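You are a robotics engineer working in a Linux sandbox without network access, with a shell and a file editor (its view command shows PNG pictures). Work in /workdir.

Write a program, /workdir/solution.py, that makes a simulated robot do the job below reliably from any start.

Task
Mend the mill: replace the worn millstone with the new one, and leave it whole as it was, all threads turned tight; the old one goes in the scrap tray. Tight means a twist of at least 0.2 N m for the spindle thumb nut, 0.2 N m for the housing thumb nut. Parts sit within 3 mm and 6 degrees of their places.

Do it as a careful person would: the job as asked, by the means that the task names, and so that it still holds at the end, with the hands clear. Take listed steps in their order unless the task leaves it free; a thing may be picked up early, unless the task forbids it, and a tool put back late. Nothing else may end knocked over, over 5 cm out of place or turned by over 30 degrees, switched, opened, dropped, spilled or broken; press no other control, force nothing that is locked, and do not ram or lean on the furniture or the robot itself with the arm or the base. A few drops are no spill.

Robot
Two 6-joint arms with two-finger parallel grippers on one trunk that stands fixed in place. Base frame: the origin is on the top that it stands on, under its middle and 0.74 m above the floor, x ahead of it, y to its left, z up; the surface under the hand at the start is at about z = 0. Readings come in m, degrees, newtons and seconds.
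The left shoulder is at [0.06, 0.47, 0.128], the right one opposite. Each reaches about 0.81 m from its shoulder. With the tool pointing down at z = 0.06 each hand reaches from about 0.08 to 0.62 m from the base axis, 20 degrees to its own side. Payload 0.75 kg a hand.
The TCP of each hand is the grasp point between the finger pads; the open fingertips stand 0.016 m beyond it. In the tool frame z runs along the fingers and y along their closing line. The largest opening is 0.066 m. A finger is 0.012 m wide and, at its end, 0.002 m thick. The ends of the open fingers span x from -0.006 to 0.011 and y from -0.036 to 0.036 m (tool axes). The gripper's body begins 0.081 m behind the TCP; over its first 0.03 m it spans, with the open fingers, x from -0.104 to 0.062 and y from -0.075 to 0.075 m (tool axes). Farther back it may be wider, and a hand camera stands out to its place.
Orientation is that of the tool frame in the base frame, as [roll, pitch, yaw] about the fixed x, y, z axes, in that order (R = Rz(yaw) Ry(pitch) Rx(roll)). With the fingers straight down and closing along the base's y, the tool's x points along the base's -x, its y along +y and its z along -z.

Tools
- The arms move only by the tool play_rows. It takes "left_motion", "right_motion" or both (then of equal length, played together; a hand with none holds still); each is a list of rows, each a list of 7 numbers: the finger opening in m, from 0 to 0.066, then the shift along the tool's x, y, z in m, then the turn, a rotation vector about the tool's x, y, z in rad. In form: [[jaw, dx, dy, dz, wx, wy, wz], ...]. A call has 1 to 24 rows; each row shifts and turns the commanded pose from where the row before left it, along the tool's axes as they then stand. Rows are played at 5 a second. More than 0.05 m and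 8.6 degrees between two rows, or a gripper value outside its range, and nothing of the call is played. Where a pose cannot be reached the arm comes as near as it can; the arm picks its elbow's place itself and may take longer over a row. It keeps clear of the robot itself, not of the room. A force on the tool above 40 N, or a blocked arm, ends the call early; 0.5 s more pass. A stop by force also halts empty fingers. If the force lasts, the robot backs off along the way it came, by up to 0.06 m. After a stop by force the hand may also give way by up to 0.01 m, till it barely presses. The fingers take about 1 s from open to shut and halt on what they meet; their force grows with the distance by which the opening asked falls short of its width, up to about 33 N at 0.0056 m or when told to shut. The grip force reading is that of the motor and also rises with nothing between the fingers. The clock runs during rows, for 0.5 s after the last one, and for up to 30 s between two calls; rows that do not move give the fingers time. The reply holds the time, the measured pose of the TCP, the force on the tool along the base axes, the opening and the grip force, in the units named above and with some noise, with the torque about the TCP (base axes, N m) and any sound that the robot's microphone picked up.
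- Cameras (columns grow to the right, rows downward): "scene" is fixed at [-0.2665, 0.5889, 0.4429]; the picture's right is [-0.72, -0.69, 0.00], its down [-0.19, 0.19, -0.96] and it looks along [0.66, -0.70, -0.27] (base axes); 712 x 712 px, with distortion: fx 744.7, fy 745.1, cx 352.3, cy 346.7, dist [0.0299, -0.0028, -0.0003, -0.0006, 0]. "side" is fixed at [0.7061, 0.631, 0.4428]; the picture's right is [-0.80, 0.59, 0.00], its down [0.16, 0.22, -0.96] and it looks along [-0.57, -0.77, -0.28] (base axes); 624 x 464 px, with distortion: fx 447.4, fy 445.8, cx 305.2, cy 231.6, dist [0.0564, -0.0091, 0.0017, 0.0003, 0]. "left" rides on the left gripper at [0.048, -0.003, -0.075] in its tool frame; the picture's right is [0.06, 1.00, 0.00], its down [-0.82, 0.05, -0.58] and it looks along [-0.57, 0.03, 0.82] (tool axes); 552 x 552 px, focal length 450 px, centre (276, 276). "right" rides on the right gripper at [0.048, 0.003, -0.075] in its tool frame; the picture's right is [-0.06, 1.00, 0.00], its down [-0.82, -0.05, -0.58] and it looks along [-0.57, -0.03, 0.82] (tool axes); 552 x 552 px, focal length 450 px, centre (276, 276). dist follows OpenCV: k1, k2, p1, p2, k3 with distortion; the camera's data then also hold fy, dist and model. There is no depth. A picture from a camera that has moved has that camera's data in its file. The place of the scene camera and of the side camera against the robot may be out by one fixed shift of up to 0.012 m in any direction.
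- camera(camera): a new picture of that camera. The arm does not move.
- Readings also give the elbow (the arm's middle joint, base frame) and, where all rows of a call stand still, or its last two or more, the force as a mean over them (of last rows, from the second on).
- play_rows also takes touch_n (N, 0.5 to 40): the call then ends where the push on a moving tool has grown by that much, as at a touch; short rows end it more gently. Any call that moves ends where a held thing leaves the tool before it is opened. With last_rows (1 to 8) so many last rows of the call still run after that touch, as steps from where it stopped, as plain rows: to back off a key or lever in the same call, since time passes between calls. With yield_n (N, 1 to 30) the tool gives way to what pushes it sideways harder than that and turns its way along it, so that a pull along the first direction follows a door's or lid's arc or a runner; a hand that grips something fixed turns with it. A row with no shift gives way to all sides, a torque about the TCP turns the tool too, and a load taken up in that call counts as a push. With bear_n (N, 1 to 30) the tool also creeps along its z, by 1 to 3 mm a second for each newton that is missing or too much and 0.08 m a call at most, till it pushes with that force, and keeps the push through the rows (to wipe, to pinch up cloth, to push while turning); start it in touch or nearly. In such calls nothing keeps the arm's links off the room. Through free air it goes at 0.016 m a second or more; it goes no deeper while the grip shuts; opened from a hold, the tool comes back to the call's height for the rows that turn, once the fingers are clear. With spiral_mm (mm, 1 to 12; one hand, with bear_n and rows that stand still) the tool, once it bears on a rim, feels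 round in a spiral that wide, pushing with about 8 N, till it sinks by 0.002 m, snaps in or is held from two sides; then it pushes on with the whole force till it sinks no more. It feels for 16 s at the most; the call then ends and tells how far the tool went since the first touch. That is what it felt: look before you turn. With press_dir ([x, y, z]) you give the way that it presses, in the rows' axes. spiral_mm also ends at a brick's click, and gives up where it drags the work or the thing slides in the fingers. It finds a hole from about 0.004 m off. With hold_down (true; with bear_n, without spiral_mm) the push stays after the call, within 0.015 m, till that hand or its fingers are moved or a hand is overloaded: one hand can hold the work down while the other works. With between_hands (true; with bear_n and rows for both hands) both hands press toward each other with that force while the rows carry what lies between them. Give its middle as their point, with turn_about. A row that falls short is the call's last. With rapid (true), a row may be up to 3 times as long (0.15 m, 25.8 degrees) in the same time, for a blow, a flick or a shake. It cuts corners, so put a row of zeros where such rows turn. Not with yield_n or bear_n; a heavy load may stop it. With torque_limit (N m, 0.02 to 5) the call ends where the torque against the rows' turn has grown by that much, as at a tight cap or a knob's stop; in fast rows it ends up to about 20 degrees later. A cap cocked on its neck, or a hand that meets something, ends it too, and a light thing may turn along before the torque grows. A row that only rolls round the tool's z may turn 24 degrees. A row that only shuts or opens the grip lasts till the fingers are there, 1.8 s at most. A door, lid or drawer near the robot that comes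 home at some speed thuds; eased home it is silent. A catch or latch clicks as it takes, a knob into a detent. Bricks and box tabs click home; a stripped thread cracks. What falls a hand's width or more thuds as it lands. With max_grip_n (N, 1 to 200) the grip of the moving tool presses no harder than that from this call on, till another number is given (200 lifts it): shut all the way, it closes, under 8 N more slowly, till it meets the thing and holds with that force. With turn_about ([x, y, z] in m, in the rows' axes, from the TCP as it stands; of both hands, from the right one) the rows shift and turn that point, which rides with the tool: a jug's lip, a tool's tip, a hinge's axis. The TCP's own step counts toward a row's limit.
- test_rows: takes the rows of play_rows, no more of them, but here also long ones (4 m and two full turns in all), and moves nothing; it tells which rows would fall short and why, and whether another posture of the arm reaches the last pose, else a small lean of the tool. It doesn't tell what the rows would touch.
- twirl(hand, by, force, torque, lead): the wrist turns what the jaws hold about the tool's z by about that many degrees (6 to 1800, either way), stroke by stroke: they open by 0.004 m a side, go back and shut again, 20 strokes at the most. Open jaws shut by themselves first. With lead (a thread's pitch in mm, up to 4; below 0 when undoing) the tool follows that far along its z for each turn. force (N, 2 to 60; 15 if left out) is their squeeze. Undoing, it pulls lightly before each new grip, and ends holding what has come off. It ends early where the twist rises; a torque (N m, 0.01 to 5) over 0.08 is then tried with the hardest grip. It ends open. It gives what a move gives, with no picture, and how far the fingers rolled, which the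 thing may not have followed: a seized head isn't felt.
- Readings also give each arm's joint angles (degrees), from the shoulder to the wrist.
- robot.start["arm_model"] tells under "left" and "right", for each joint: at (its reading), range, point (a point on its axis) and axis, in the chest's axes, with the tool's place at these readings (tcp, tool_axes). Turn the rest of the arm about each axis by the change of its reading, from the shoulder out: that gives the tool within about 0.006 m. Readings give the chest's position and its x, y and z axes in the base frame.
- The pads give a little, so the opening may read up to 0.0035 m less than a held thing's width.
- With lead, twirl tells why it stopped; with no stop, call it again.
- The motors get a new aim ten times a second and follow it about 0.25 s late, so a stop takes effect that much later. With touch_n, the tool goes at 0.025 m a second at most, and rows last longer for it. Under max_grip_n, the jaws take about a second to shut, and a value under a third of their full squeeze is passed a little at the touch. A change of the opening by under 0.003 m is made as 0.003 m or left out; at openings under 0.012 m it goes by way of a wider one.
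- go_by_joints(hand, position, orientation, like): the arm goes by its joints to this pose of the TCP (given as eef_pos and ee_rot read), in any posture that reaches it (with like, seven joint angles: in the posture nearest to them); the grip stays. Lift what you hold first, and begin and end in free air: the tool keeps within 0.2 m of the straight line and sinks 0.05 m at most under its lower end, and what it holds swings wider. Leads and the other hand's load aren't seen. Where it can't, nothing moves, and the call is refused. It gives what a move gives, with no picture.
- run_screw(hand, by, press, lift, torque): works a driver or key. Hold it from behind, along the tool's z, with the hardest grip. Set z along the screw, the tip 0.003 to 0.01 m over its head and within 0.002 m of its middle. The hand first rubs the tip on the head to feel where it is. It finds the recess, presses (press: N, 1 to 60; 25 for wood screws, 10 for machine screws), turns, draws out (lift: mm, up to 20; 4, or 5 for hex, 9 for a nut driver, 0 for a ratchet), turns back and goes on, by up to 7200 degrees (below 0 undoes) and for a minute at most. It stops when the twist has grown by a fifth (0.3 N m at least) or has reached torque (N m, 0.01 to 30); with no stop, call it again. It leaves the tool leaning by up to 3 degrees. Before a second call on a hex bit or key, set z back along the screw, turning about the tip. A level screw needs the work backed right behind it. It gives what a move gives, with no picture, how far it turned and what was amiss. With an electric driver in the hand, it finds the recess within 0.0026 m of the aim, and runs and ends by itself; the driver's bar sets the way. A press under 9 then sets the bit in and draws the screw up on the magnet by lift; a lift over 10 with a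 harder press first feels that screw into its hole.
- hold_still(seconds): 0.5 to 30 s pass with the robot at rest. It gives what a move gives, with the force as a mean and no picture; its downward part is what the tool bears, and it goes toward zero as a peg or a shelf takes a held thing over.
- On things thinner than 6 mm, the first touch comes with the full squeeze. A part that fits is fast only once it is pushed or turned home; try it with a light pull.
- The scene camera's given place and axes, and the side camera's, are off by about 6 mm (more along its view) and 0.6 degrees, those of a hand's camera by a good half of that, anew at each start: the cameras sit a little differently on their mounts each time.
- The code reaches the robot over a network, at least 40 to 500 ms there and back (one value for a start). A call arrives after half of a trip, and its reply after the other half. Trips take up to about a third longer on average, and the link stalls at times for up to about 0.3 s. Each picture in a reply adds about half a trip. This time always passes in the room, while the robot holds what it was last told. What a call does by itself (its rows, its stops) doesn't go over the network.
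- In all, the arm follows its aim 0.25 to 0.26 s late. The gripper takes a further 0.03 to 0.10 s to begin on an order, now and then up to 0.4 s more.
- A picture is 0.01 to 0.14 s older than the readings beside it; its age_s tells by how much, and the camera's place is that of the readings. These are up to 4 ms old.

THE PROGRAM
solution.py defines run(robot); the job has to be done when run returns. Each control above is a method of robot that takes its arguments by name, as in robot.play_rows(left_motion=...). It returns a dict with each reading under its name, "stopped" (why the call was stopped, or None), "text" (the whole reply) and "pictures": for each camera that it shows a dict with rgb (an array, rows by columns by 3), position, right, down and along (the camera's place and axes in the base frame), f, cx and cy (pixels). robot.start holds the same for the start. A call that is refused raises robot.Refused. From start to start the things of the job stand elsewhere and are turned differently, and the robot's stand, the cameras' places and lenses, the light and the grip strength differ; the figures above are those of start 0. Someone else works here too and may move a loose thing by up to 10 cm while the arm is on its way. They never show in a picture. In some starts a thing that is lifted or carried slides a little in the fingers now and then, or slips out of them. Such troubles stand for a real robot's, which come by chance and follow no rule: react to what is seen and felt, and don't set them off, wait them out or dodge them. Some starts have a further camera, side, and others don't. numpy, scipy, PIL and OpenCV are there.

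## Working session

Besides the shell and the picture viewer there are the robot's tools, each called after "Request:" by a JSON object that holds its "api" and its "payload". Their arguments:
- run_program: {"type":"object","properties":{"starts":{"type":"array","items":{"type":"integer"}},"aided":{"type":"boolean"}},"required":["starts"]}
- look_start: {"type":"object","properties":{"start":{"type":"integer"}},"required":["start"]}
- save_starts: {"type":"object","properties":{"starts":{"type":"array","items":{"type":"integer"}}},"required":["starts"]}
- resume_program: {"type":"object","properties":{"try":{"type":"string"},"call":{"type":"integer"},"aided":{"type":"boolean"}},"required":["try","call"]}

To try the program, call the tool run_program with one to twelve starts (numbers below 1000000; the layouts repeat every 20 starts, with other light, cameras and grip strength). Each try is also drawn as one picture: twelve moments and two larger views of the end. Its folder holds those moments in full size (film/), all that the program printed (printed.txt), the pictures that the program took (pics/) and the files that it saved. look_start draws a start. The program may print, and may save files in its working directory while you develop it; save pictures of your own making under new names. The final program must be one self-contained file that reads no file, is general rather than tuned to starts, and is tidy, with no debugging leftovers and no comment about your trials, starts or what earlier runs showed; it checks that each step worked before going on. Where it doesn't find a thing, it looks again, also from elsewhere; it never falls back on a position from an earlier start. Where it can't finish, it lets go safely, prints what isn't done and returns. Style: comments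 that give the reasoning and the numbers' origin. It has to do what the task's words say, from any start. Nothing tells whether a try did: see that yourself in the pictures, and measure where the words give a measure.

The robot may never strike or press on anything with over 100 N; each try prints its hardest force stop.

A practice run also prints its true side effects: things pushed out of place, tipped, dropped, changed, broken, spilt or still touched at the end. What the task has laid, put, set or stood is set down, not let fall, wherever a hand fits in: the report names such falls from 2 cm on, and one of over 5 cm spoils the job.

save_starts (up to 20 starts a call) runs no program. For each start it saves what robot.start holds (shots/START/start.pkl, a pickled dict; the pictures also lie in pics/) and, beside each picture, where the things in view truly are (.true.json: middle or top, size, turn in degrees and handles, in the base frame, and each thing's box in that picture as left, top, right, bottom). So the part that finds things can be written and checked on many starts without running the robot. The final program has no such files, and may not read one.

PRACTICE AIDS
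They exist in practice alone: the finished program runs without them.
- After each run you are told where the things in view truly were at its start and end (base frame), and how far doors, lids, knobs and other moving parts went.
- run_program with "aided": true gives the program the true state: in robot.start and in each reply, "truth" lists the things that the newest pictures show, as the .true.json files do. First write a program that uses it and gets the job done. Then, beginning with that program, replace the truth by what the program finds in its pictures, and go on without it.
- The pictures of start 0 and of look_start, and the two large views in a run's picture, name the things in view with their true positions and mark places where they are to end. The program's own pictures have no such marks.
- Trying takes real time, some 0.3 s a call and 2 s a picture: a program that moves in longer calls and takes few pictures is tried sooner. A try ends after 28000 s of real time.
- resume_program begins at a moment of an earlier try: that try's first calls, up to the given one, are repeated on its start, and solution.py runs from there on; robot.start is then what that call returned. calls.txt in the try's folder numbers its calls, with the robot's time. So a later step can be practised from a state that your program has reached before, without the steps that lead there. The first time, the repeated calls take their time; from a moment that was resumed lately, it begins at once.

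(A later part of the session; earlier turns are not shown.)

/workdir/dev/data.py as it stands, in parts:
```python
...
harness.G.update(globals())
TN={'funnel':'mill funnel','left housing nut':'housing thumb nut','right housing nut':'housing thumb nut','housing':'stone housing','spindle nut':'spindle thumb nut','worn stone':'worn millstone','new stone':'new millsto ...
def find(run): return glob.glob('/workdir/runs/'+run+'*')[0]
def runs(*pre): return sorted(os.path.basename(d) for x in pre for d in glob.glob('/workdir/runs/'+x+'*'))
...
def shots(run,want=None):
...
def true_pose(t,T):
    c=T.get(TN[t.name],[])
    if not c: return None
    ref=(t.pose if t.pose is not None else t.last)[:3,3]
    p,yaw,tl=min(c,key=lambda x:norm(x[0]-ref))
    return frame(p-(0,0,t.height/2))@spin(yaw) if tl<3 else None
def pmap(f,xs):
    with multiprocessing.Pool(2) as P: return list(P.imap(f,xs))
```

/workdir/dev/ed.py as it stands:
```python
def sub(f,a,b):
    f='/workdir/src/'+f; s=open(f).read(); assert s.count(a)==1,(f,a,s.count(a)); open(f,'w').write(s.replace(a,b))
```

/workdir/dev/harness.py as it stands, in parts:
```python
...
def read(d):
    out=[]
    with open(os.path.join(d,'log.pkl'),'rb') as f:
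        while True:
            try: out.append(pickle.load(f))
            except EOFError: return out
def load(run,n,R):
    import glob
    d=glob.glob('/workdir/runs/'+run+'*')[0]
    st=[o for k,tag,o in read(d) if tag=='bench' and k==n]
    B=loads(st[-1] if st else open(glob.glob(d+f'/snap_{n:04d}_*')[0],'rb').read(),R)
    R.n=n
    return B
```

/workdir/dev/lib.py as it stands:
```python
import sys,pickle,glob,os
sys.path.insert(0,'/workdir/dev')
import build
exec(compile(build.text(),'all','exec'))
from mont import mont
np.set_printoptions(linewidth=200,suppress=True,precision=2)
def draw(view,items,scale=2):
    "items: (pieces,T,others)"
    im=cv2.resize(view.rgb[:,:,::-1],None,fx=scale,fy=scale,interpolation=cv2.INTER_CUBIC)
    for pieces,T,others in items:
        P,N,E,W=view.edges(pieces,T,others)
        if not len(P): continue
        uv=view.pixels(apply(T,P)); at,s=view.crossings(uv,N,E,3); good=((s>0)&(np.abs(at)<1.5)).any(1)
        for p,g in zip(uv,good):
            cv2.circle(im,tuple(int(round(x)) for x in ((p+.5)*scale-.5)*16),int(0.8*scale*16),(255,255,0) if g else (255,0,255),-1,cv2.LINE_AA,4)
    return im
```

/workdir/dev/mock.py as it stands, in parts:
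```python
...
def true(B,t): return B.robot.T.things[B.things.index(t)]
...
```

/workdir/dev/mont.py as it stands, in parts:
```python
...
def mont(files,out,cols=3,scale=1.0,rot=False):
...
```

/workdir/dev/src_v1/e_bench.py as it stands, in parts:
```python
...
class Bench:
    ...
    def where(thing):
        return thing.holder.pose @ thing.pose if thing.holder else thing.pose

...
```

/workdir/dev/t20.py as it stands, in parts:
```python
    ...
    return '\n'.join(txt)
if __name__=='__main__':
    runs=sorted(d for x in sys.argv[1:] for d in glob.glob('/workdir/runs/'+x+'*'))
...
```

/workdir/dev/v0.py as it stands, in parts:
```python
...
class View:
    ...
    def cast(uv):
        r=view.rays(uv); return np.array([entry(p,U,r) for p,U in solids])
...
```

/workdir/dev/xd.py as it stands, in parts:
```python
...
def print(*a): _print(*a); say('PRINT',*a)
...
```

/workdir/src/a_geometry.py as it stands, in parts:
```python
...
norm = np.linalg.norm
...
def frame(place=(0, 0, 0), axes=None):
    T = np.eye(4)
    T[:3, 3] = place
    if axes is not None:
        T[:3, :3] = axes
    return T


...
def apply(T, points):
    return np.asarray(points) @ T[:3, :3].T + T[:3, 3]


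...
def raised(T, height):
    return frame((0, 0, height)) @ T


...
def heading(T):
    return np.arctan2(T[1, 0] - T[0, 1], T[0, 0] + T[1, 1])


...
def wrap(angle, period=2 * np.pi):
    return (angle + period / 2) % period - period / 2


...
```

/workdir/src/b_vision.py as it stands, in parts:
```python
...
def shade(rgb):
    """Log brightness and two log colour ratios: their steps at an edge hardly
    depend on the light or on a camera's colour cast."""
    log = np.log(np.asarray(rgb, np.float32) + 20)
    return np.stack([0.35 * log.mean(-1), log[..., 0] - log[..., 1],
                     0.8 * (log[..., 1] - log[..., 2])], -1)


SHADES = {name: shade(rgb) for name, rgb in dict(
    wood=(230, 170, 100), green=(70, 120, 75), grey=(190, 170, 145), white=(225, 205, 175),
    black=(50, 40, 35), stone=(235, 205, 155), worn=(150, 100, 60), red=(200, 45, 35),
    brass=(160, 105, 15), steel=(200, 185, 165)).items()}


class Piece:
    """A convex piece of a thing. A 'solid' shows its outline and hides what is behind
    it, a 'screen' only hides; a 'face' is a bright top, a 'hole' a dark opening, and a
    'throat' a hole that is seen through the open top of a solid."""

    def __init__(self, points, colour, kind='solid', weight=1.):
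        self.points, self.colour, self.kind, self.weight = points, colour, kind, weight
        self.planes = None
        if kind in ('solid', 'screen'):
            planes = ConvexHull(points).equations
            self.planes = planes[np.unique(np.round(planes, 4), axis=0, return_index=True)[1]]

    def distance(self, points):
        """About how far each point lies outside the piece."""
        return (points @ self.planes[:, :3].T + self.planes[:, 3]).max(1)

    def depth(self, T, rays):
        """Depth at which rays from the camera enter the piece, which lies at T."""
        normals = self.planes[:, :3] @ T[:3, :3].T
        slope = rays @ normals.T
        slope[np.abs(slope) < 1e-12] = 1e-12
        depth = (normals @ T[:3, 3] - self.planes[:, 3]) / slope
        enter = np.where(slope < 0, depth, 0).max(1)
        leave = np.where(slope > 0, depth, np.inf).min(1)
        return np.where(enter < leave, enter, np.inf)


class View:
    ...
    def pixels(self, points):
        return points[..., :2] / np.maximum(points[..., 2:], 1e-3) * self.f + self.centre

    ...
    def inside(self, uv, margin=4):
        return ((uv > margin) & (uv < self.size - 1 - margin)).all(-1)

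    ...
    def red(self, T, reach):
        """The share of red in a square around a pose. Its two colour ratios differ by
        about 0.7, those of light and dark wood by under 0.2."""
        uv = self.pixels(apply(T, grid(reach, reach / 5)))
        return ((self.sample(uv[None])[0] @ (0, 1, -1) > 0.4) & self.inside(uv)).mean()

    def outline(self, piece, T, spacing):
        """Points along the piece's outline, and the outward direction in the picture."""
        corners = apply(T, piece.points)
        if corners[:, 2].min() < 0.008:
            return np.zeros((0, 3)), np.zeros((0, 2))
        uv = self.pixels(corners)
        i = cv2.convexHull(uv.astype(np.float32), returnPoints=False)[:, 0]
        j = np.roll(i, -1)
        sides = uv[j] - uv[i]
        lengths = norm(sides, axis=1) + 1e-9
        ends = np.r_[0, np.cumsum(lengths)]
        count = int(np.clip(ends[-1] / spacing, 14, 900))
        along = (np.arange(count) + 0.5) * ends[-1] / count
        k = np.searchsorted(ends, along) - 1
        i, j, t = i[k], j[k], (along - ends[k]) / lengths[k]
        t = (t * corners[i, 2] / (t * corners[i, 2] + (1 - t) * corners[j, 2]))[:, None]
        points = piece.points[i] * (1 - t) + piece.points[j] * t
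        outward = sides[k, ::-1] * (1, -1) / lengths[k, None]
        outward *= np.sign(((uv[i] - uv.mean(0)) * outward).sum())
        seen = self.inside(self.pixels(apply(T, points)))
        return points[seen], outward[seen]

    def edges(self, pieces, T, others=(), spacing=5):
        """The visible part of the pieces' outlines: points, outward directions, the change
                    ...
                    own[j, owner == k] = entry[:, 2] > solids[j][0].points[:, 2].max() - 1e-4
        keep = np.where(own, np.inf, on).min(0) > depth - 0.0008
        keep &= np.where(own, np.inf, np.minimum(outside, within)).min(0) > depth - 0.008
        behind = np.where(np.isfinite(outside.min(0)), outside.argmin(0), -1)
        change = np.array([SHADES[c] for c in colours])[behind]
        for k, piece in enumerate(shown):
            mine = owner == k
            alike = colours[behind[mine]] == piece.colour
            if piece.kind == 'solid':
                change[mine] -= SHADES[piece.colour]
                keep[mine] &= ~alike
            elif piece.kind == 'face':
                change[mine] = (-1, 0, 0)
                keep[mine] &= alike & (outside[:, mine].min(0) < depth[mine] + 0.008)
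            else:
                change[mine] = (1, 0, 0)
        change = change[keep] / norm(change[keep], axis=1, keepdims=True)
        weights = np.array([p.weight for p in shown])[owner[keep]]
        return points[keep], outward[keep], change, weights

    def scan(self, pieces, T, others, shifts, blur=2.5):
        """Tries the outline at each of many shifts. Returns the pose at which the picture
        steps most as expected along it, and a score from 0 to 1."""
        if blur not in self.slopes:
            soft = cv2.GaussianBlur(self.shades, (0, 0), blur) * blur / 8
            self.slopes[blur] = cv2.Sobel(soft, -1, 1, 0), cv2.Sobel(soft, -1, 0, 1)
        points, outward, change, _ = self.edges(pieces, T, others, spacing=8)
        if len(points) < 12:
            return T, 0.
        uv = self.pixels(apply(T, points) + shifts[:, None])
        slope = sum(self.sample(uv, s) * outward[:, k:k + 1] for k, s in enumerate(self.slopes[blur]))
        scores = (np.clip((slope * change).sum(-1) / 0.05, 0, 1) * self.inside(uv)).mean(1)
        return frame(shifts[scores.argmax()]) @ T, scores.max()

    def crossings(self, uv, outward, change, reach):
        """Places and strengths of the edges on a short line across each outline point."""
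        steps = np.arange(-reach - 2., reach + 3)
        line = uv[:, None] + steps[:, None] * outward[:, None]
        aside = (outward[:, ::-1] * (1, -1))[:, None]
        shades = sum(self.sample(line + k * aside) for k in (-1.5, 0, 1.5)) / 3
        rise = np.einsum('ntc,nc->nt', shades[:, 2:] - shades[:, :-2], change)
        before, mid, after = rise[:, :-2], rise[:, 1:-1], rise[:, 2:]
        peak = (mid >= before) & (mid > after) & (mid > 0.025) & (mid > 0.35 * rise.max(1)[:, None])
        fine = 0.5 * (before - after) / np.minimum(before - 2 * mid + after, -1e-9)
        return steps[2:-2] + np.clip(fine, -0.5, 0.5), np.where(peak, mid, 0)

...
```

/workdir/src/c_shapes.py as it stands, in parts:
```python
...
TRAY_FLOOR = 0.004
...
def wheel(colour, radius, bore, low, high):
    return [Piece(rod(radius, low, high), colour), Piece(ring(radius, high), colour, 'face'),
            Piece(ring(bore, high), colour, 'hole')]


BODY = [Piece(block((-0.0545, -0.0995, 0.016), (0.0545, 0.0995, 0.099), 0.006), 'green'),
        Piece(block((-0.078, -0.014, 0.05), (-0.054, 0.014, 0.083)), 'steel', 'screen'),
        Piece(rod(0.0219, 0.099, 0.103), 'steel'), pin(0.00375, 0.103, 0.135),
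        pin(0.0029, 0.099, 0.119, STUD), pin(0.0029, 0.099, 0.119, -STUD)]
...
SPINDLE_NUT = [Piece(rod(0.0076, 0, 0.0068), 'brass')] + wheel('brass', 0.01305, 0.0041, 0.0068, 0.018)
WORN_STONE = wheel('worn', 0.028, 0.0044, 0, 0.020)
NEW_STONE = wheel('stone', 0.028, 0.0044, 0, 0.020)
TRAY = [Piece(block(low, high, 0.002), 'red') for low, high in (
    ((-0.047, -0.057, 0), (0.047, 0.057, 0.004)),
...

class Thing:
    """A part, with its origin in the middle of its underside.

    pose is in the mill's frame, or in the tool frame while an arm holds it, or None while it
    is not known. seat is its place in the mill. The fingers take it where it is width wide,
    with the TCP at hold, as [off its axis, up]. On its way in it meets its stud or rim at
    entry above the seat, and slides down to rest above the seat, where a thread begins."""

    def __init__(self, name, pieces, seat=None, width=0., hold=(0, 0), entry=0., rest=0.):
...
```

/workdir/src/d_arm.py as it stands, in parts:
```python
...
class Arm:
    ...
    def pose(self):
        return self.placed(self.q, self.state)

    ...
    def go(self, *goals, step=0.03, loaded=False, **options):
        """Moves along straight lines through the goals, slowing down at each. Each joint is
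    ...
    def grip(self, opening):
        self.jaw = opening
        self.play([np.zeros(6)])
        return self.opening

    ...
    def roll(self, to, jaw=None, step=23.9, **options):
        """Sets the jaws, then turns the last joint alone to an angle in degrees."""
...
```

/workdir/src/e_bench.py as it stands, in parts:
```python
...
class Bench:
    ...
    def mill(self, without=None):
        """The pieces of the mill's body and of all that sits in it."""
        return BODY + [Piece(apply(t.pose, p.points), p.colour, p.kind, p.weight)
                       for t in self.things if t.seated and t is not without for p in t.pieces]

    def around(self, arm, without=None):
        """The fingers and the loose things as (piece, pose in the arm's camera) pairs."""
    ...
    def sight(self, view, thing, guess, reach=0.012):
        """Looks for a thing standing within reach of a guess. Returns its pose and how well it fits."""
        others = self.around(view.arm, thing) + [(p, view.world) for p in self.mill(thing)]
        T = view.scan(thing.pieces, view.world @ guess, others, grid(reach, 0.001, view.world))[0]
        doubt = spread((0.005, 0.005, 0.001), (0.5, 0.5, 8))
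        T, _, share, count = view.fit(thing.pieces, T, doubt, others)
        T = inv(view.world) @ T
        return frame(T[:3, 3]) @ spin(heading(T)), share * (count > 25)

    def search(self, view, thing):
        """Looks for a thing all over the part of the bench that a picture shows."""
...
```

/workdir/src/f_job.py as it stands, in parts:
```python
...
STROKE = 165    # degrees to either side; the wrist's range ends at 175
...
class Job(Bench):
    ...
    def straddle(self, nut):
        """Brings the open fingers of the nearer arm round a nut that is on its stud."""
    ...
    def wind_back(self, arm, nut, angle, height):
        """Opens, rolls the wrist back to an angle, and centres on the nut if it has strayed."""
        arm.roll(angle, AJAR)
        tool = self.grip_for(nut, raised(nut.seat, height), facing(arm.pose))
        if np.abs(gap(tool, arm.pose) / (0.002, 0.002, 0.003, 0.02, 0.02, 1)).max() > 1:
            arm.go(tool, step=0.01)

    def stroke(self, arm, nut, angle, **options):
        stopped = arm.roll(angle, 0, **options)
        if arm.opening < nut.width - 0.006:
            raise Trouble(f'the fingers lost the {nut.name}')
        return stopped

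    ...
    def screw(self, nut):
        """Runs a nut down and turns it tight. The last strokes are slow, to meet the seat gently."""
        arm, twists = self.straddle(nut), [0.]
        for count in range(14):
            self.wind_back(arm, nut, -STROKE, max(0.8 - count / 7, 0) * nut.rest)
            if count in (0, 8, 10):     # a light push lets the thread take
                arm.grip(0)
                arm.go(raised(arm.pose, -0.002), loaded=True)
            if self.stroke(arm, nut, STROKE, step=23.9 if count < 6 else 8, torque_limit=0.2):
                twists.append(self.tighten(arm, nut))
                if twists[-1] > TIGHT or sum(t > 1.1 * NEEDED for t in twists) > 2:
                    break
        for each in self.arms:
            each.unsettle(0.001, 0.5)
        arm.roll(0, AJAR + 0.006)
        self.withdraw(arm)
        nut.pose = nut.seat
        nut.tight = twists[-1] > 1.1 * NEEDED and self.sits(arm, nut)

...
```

```bash
cd /workdir/dev && cp -r ../src src_v3 && python3 - <<'E'
from ed import sub
sub('b_vision.py',"""    black=(50, 40, 35), stone=(235, 205, 155), worn=(150, 100, 60), red=(200, 45, 35),
    brass=(160, 105, 15), steel=(200, 185, 165)).items()}

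""","""    black=(50, 40, 35), stone=(235, 205, 155), glossy=(150, 100, 60), red=(200, 45, 35),
    brass=(160, 105, 15), steel=(200, 185, 165)).items()}


def agreement(step, change):
    \"\"\"How far steps of shade go the expected way. Where none is expected, any way counts.\"\"\"
    return np.where(change.any(-1), (step * change).sum(-1), norm(step, axis=-1))

""")
sub('b_vision.py',"""        change = change[keep] / norm(change[keep], axis=1, keepdims=True)
""","""            if piece.colour == 'glossy' and piece.kind != 'hole':
                change[mine] = 0        # it mirrors the lamps, so it may be darker or brighter
        change = change[keep] / (norm(change[keep], axis=1, keepdims=True) + 1e-9)
""")
sub('b_vision.py',"np.clip((slope * change).sum(-1) / 0.05, 0, 1)","np.clip(agreement(slope, change) / 0.05, 0, 1)")
sub('b_vision.py',"rise = np.einsum('ntc,nc->nt', shades[:, 2:] - shades[:, :-2], change)","rise = agreement(shades[:, 2:] - shades[:, :-2], change[:, None])")
sub('c_shapes.py',"wheel('worn',","wheel('glossy',")
s=open('/workdir/src/c_shapes.py').read()
a=s.index('TRAY = ['); b=s.index('class Thing')
s=s[:a]+"TRAY = bin_of(0.047, 0.057, 0.028, 'red')\n\n\n"+s[b:]
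s=s.replace('''

BODY = [''','''

def bin_of(x, y, height, colour):
    """A floor and eight walls, 3 mm thick; the short ones stand for the rounded corners."""
    rim = np.array([(x, y - 0.0045), (x - 0.0045, y), (0.0045 - x, y), (-x, y - 0.0045)])
    rim = np.vstack([rim, -rim])
    plans = [(rim, TRAY_FLOOR)] + [(np.vstack([side, side * (1 - 0.003 / x, 1 - 0.003 / y)]), height)
                                   for side in np.stack([rim, np.roll(rim, 1, 0)], 1)]
    return [Piece(np.array([(*p, z) for p in plan for z in (0, top)]), colour) for plan, top in plans]


BODY = [''')
open('/workdir/src/c_shapes.py','w').write(s)
sub('f_job.py',"""        arm, twists = self.straddle(nut), [0.]
        for count in range(14):
            self.wind_back(arm, nut, -STROKE, max(0.8 - count / 7, 0) * nut.rest)
            if count in (0, 8, 10):     # a light push lets the thread take
                arm.grip(0)
                arm.go(raised(arm.pose, -0.002), loaded=True)
            if self.stroke(arm, nut, STROKE, step=23.9 if count < 6 else 8, torque_limit=0.2):
""","""        arm, twists = self.straddle(nut), [0.]
        for count in range(20):
            # A stop on torque counts from the start of its call, so a stroke has to fit into one.
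            sweep, step = (STROKE, 23.9) if count < 6 else (88, 8)
            self.wind_back(arm, nut, -sweep, max(0.8 - count / 7, 0) * nut.rest)
            if count in (0, 10, 13):    # a light push lets the thread take
                arm.grip(0)
                arm.go(raised(arm.pose, -0.002), loaded=True)
            if self.stroke(arm, nut, sweep, step=step, torque_limit=0.2):
""")
E
grep -h 'torque_limit' ../runs/01[12]_start*/log.txt | wc -l
python3 - <<'E'
import glob,re
# at which total angle does the first torque stop come?
import numpy as np
out=[]
for f in sorted(glob.glob('/workdir/runs/01[12]_start*/log.txt')):
    tot=None
    for l in open(f):
        if 'STEP' in l: tot=0 if re.search('STEP (8|10|11)',l) else None; nm=l.split()[4] if tot==0 else None
        m=re.search(r'roll . 165 -> (\S+)',l)
        if m and tot is not None:
            tot+=float(m[1])+164
            if 'stopped' in l: out.append((nm,round(tot))); tot=None
for k in('8','10','11'): print(k,sorted(t for n,t in out if n==k))
E
cat > t23.py <<'E'
"sight at the true pose, and search, for every lying thing in every recorded picture"
from data import *
def one(run):
    out=[]
    for n,B,v,T in shots(run):
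        high=v.arm.pose[2,3]>0.24
        for t in B.things:
            if t.holder or t.seated or (NAMES and t.name.split()[0] not in NAMES): continue
            g=true_pose(t,T)
            if g is not None and ('housing nut' in t.name) and t.pose is not None and norm((g-t.pose)[:3,3])>0.03: g=None
            if g is not None and g[2,3]>0.03: continue
            vis=0
            if g is not None:
                Tc=v.world@g; o=B.around(v.arm,t)+[(p,v.world) for p in B.mill(t)]
                vis=len(v.edges(t.pieces,Tc,o)[0])/max(len(v.edges(t.pieces,Tc,())[0]),1)*v.inside(v.pixels(apply(Tc,t.points))).mean()
            if vis>0.7 and norm((v.world@g)[:3,3])<0.45:
                P,sh=B.sight(v,t,frame((0.004,-0.003,0))@g); out.append(('sight',run,n,t.name,round(sh,2),round(norm((P-g)[:3,3])*1e3,1),round(norm((v.world@g)[:3,3])*1e3),round(vis,2)))
            if high and not v.arm.held and n<SEARCH:
                keep=t.pose,t.last; t.pose=None; t.last=np.eye(4); t0=time.time(); B.search(v,t); P=t.pose; t.pose,t.last=keep
                e=None if P is None else 999 if g is None else round(norm((P-g)[:3,3])*1e3+(0 if t.round else abs(np.degrees(wrap(heading(P)-heading(g),np.pi)))),1)
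                out.append(('search',run,n,t.name,e,round(vis,2),0 if g is None else round(norm((v.world@g)[:3,3])*1e3),round(time.time()-t0,1)))
    return out
if __name__=='__main__':
    SEARCH=int(sys.argv[1]); NAMES=[x for x in sys.argv[2].split(',') if x]
    R=sum(pmap(one,[r for r in runs(*sys.argv[3:]) if r[-2:] not in('55','65','63')]),[]); pickle.dump(R,open('t23.pkl','wb'))
    for nm in sorted({r[3] for r in R}):
        S=[r for r in R if r[0]=='sight' and r[3]==nm]
        if S: print(nm,len(S),'share pct',np.percentile([r[4] for r in S],[0,5,25,50]),'err',np.percentile([r[5] for r in S],[50,95,100]),[(r[1][2:3]+r[1][-3:],r[2],float(r[4]),r[6]) for r in sorted(S,key=lambda r:r[4])[:3]])
        S=[r for r in R if r[0]=='search' and r[3]==nm]
        if S: print('   search',len(S),'visible',sum(r[5]>0.9 and r[6]<420 for r in S),'missed',[(r[1][-2:],r[2]) for r in S if r[4] is None and r[5]>0.9 and r[6]<420][:12],'false',[(r[1][-2:],r[2],float(r[4]),float(r[5])) for r in S if r[4] and r[4]>10][:12],'time',max(r[7] for r in S))
E
OMP_NUM_THREADS=1 timeout 570 python3 t23.py 0 "" 011_ 012_
```

```text
73
8 [1364, 2179, 2181, 2181, 2181, 2182, 2183, 2183, 2184, 2184, 2184, 2186, 2186, 2186, 2187, 2194, 2194, 2246, 2255]
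10 [123, 2185, 2185, 2185, 2186, 2186, 2186, 2187, 2187, 2187, 2190, 2191, 2191, 2192, 2192, 2193, 2196, 2197, 2206]
11 [2180, 2181, 2186, 2186, 2187, 2188, 2188, 2188, 2188, 2189, 2190, 2190, 2191, 2195, 2196, 2203, 2209, 2209, 2235]
funnel 46 share pct [0.76 0.79 0.88 0.92] err [1.2  2.15 4.8 ] [('2t57', 69, 0.76, 223), ('2t54', 71, 0.77, 242), ('2t60', 367, 0.78, 227)]
housing 110 share pct [0.67 0.86 0.92 0.96] err [0.9  1.95 2.1 ] [('2t54', 157, 0.67, 361), ('1t46', 166, 0.79, 340), ('2t54', 254, 0.8, 395)]
left housing nut 88 share pct [0.65 0.69 0.73 0.79] err [1.15 2.8  5.2 ] [('1t45', 275, 0.65, 372), ('1t44', 403, 0.66, 154), ('2t64', 356, 0.66, 125)]
new stone 86 share pct [0.72 0.8  0.92 0.96] err [0.9  2.75 4.7 ] [('1t45', 6, 0.72, 335), ('2t54', 8, 0.74, 351), ('1t43', 100, 0.78, 336)]
right housing nut 83 share pct [0.52 0.58 0.63 0.71] err [1.1  2.49 2.7 ] [('1t52', 329, 0.52, 128), ('2t58', 340, 0.54, 152), ('2t58', 100, 0.57, 147)]
scrap tray 159 share pct [0.37 0.54 0.64 0.75] err [ 1.9   4.49 14.1 ] [('2t59', 11, 0.37, 428), ('1t45', 264, 0.4, 279), ('1t45', 11, 0.5, 425)]
spindle nut 108 share pct [0.   0.67 0.75 0.82] err [0.95 2.5  3.1 ] [('2t58', 182, 0.0, 326), ('2t58', 200, 0.0, 327), ('1t41', 298, 0.65, 344)]
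worn stone 178 share pct [0.6  0.68 0.93 0.96] err [1.  2.3 3.4] [('2t57', 181, 0.6, 380), ('2t57', 235, 0.6, 381), ('2t57', 199, 0.61, 379)]
```

```bash
cd /workdir/dev && cat > t21.py <<'E'
"usage: t21.py cols run:n:name ..."
from data import *
ims=[]
for x in sys.argv[2:]:
    run,n,name=x.split(':'); run=run.replace('.','_start')
    for n,B,v,T in shots(run,[int(n)]):
        t=[t for t in B.things if t.name.startswith(name)][0]; g=true_pose(t,T); P,sh=B.sight(v,t,g); print(run,n,g[:3,3]*1e3,P[:3,3]*1e3,np.degrees(heading(P)),sh)
        uv=v.pixels(apply(v.world@P,t.points)); c=(uv.min(0)+uv.max(0))/2; r=np.ptp(uv,axis=0).max()/2*1.25; k=int(np.clip(round(220/r),2,8))
        im=draw(v,[(t.pieces,v.world@P,B.around(v.arm,t)+[(p,v.world) for p in B.mill(t)])],k)
        ims.append(cv2.resize(cv2.getRectSubPix(im,(int(2*r*k),)*2,tuple(c*k)),(400,400),interpolation=cv2.INTER_AREA))
mont(ims,'m.png',int(sys.argv[1]),1)
E
OMP_NUM_THREADS=1 python3 t21.py 4 011.52:329:right 012.58:340:right 012.58:100:right 011.44:403:left 012.59:11:scrap 011.45:264:scrap 012.61:17:scrap 012.60:17:scrap 012.57:181:worn 012.58:182:spindle 011.41:298:spindle 012.54:157:housing
```

```text
011_start52 329 [ 130. -389.   14.] [ 130.46 -389.47   13.8 ] -56.825202746945 0.5233644859813084
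012_start58 340 [ 132. -390.   14.] [ 130.48 -391.79   13.79] -58.42804758143841 0.5384615384615384
012_start58 100 [ 132. -390.   14.] [ 130.31 -391.5    13.82] -59.280232679696844 0.5698924731182796
011_start44 403 [128. 388.  14.] [127.83 388.79  13.98] 25.14346587584621 0.6629213483146067
012_start59 11 [  70. -230.   14.] [  71.72 -232.59   14.01] 0.07551990147695839 0.37168141592920356
011_start45 264 [  71. -230.   14.] [  67.36 -229.11   14.39] -2.0966110179615702 0.3953488372093023
012_start61 17 [  70. -230.   14.] [  69.85 -229.16   14.21] 0.11629330763153377 0.7727272727272727
012_start60 17 [  70. -230.   14.] [  70.56 -231.52   13.91] 0.17659506915341533 0.7818181818181819
012_start57 181 [ -34. -145.   14.] [ -34.5  -145.3    14.07] -11.894663902366538 0.6
012_start58 182 [ -1. 330.  14.] [ -0.7  330.63  14.01] 27.26438284438275 0.0
011_start41 298 [-50. 317.  14.] [-50.62 317.65  13.99] 19.263927484711104 0.6538461538461539
012_start54 157 [132. 175.  14.] [132.32 176.63  14.03] 86.44271593736404 0.6747967479674797
```

View /workdir/dev/m.png

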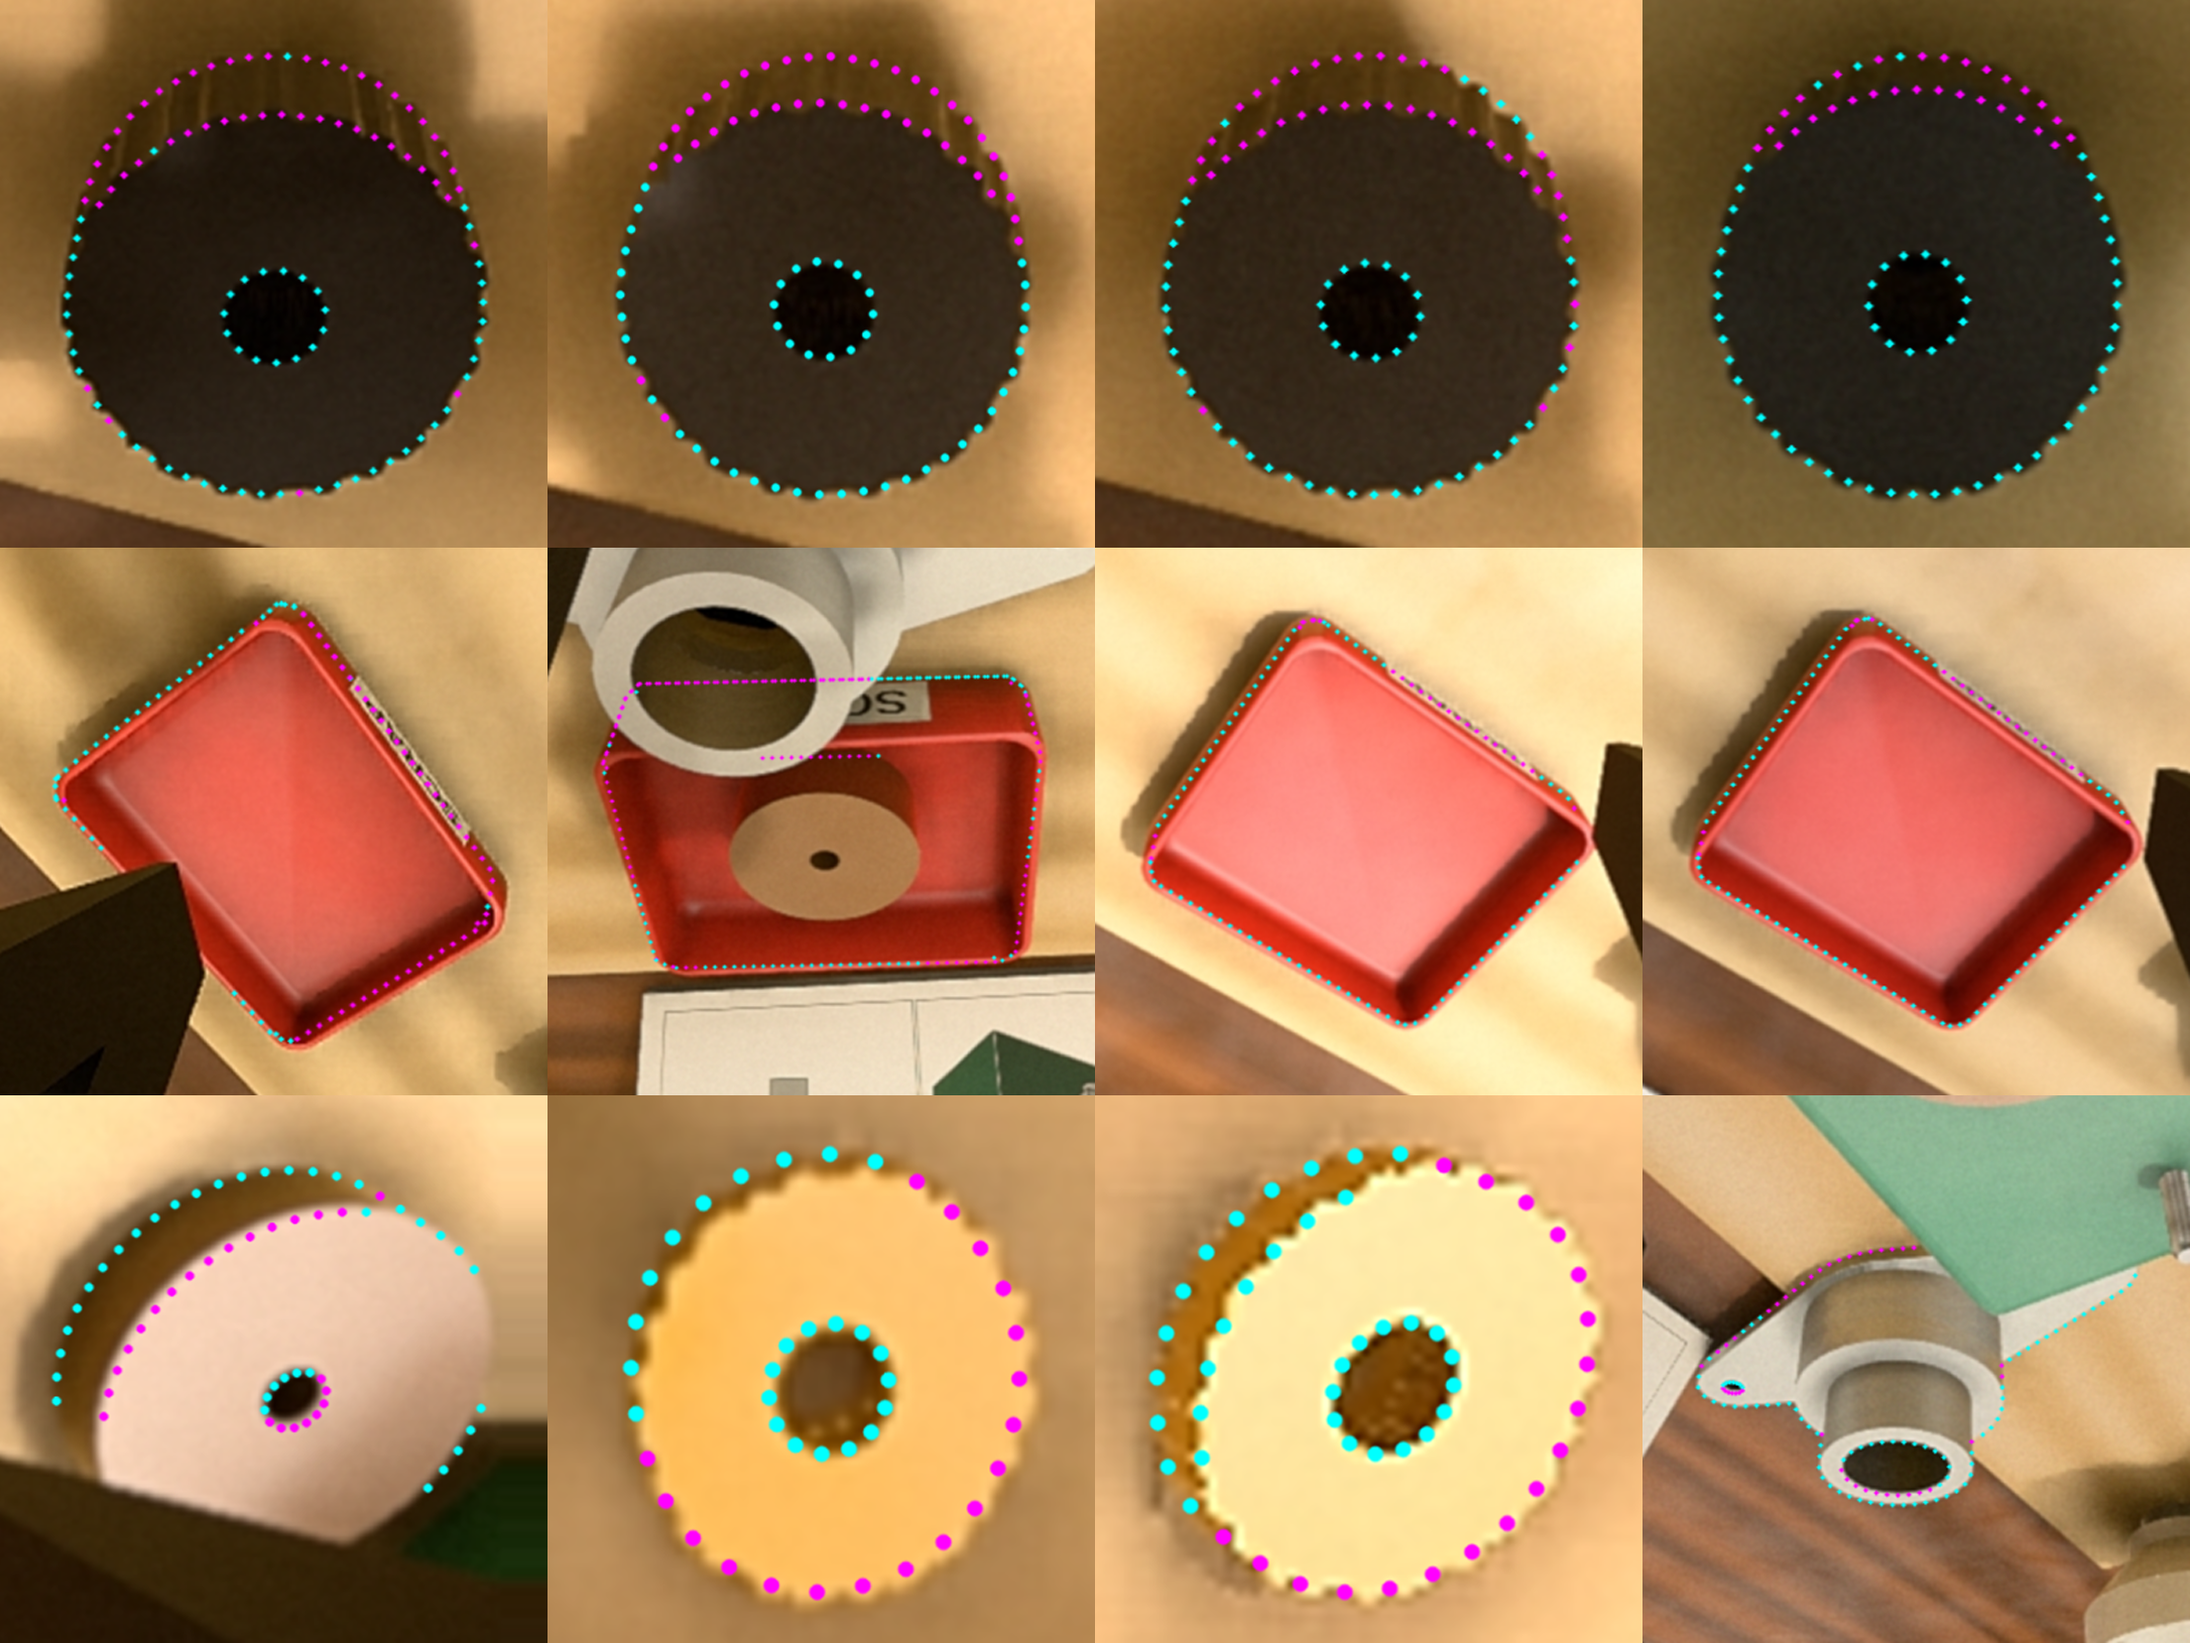

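```bash
cd /workdir/dev && python3 - <<'E'
from ed import sub
sub('b_vision.py',"""    depend on the light or on a camera's colour cast.\"\"\"
    log = np.log(np.asarray(rgb, np.float32) + 20)
    return np.stack([0.35 * log.mean(-1), log[..., 0] - log[..., 1],
""","""    depend on the light or on a camera's colour cast. All strong reds count alike.\"\"\"
    log = np.log(np.asarray(rgb, np.float32) + 20)
    return np.stack([0.35 * log.mean(-1), np.minimum(log[..., 0] - log[..., 1], 0.7),
""")
sub('b_vision.py',"glossy=(150, 100, 60)","worn=(150, 100, 60)")
sub('c_shapes.py',"wheel('glossy',","wheel('worn',")
sub('b_vision.py',"""            if piece.kind == 'solid':
                change[mine] -= SHADES[piece.colour]
                keep[mine] &= ~alike
            elif piece.kind == 'face':
                change[mine] = (-1, 0, 0)
""","""            if piece.kind == 'solid':
                # Glossy things mirror the lamps, so they may be darker or brighter than their ground.
                change[mine] = (change[mine] - SHADES[piece.colour]) * (piece.colour not in ('worn', 'brass'))
                keep[mine] &= ~alike
            elif piece.kind == 'face':
                change[mine] = 0
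""")
sub('b_vision.py',"""            if piece.colour == 'glossy' and piece.kind != 'hole':
                change[mine] = 0        # it mirrors the lamps, so it may be darker or brighter
""","")
sub('b_vision.py',"np.clip(ends[-1] / spacing, 14, 900)","np.clip(ends[-1] / spacing, 14, 900)")
sub('b_vision.py',"a 'face' is a bright top,","a 'face' is a flat end of one,")
sub('b_vision.py',"""        \"\"\"The share of red in a square around a pose. Its two colour ratios differ by
        about 0.7, those of light and dark wood by under 0.2.\"\"\"""","""        \"\"\"The share of red in a square around a pose. Its two colour ratios differ by
        about 0.6, those of light and dark wood by under 0.2.\"\"\"""")
sub('c_shapes.py',"bin_of(0.047, 0.057, 0.028, 'red')","bin_of(0.05, 0.06, 0.028, 'red')")
sub('c_shapes.py',"[(x, y - 0.0045), (x - 0.0045, y), (0.0045 - x, y), (-x, y - 0.0045)]","[(x, y - 0.005), (x - 0.005, y), (0.005 - x, y), (-x, y - 0.005)]")
sub('e_bench.py',"share * (count > 25)","share * (count > 20)")
E
OMP_NUM_THREADS=1 timeout 570 python3 t23.py 0 "" 011_ 012_
```

```text
funnel 46 share pct [0.76 0.79 0.87 0.92] err [1.2  2.15 4.8 ] [('2t57', 69, 0.76, 223), ('2t54', 71, 0.77, 242), ('2t60', 367, 0.78, 227)]
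housing 110 share pct [0.67 0.86 0.92 0.96] err [0.9  1.95 2.1 ] [('2t54', 157, 0.67, 361), ('1t46', 166, 0.79, 340), ('2t54', 254, 0.8, 395)]
left housing nut 88 share pct [0.65 0.74 0.82 0.86] err [1.1  2.66 5.2 ] [('1t45', 275, 0.65, 372), ('2t60', 149, 0.7, 169), ('2t60', 198, 0.71, 174)]
new stone 86 share pct [0.72 0.79 0.92 0.97] err [0.9  2.83 4.7 ] [('1t45', 6, 0.72, 335), ('2t54', 8, 0.74, 351), ('1t43', 100, 0.78, 336)]
right housing nut 83 share pct [0.69 0.7  0.76 0.8 ] err [1.1 2.3 2.6] [('1t41', 293, 0.69, 363), ('1t41', 355, 0.69, 364), ('2t57', 235, 0.69, 365)]
scrap tray 141 share pct [0.38 0.43 0.51 0.66] err [ 3.1  6.5 13.3] [('2t60', 17, 0.38, 359), ('2t61', 211, 0.39, 358), ('2t56', 17, 0.4, 352)]
spindle nut 108 share pct [0.75 0.83 0.89 0.92] err [0.95 2.56 3.  ] [('1t51', 204, 0.75, 154), ('1t51', 161, 0.79, 144), ('2t62', 214, 0.8, 156)]
worn stone 179 share pct [0.6  0.69 0.95 0.97] err [1.   2.01 3.2 ] [('2t57', 181, 0.6, 380), ('2t57', 235, 0.6, 381), ('2t57', 199, 0.61, 379)]
```

```bash
cd /workdir && python3 - <<'E'
import json,glob,collections
seen=collections.defaultdict(set)
for f in glob.glob('shots/*/pics/*.true.json'):
    d=json.load(open(f))
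    for t in (d if isinstance(d,list) else d.get('things',[])): seen[t['name']].add(tuple(t['size']))
for k,v in seen.items(): print(k,v)
E
cd dev; OMP_NUM_THREADS=1 python3 t21.py 3 012.60:17:scrap 012.56:17:scrap 012.61:175:scrap 012.59:17:scrap 012.60:166:scrap 012.60:172:scrap;  grep 'sight scrap' ../runs/012_start60/log.txt | cut -c1-100
```

```text
new millstone {(0.056, 0.056, 0.02)}
stone housing {(0.18, 0.08, 0.062)}
mill funnel {(0.1, 0.1, 0.072)}
housing thumb nut {(0.027, 0.027, 0.02)}
scrap tray {(0.12, 0.1, 0.028), (0.114, 0.094)}
spindle thumb nut {(0.027, 0.027, 0.018)}
flour mill base {(0.2, 0.137, 0.121)}
mill work board {(0.84, 0.3, 0.014)}
mill leaflet {(0.42, 0.193, 0.265)}
worn millstone {(0.056, 0.056, 0.02)}
012_start60 17 [  70. -230.   14.] [  72.96 -230.36   13.96] 0.13684354677905172 0.37719298245614036
012_start56 17 [  70. -230.   14.] [  73.07 -229.74   13.92] 0.10269420290283947 0.40425531914893614
012_start61 175 [  70. -230.   14.] [  75.59 -225.91   13.25] -0.3780045733555932 0.7055555555555556
012_start59 17 [  70. -230.   14.] [  72.97 -228.46   13.2 ] 0.31587047289831127 0.6475409836065574
012_start60 166 [  70. -230.   14.] [  70. -230.   14.] 0.0 0.0
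[17 30s r58] sight scrap tray [  70.1 -230.2   13.9] 1.0 0.58 [([0.385, -0.165, 0.028], -90.0, 0)]
[168 372s r686] sight scrap tray [  70.3 -230.7   14.3] -0.5 0.84 [([0.385, -0.165, 0.028], -90.0, 0Traceback (most recent call last):
  File "/workdir/dev/t21.py", line 10, in <module>
    ims.append(cv2.resize(cv2.getRectSubPix(im,(int(2*r*k),)*2,tuple(c*k)),(400,400),interpolation=cv2.INTER_AREA))
                          ~~~~~~~~~~~~~~~~~^^^^^^^^^^^^^^^^^^^^^^^^^^^^^^^
cv2.error: OpenCV(4.12.0) /io/opencv/modules/core/src/alloc.cpp:73: error: (-4:Insufficient memory) Failed to allocate 266547905328 bytes in function 'OutOfMemoryError'
```

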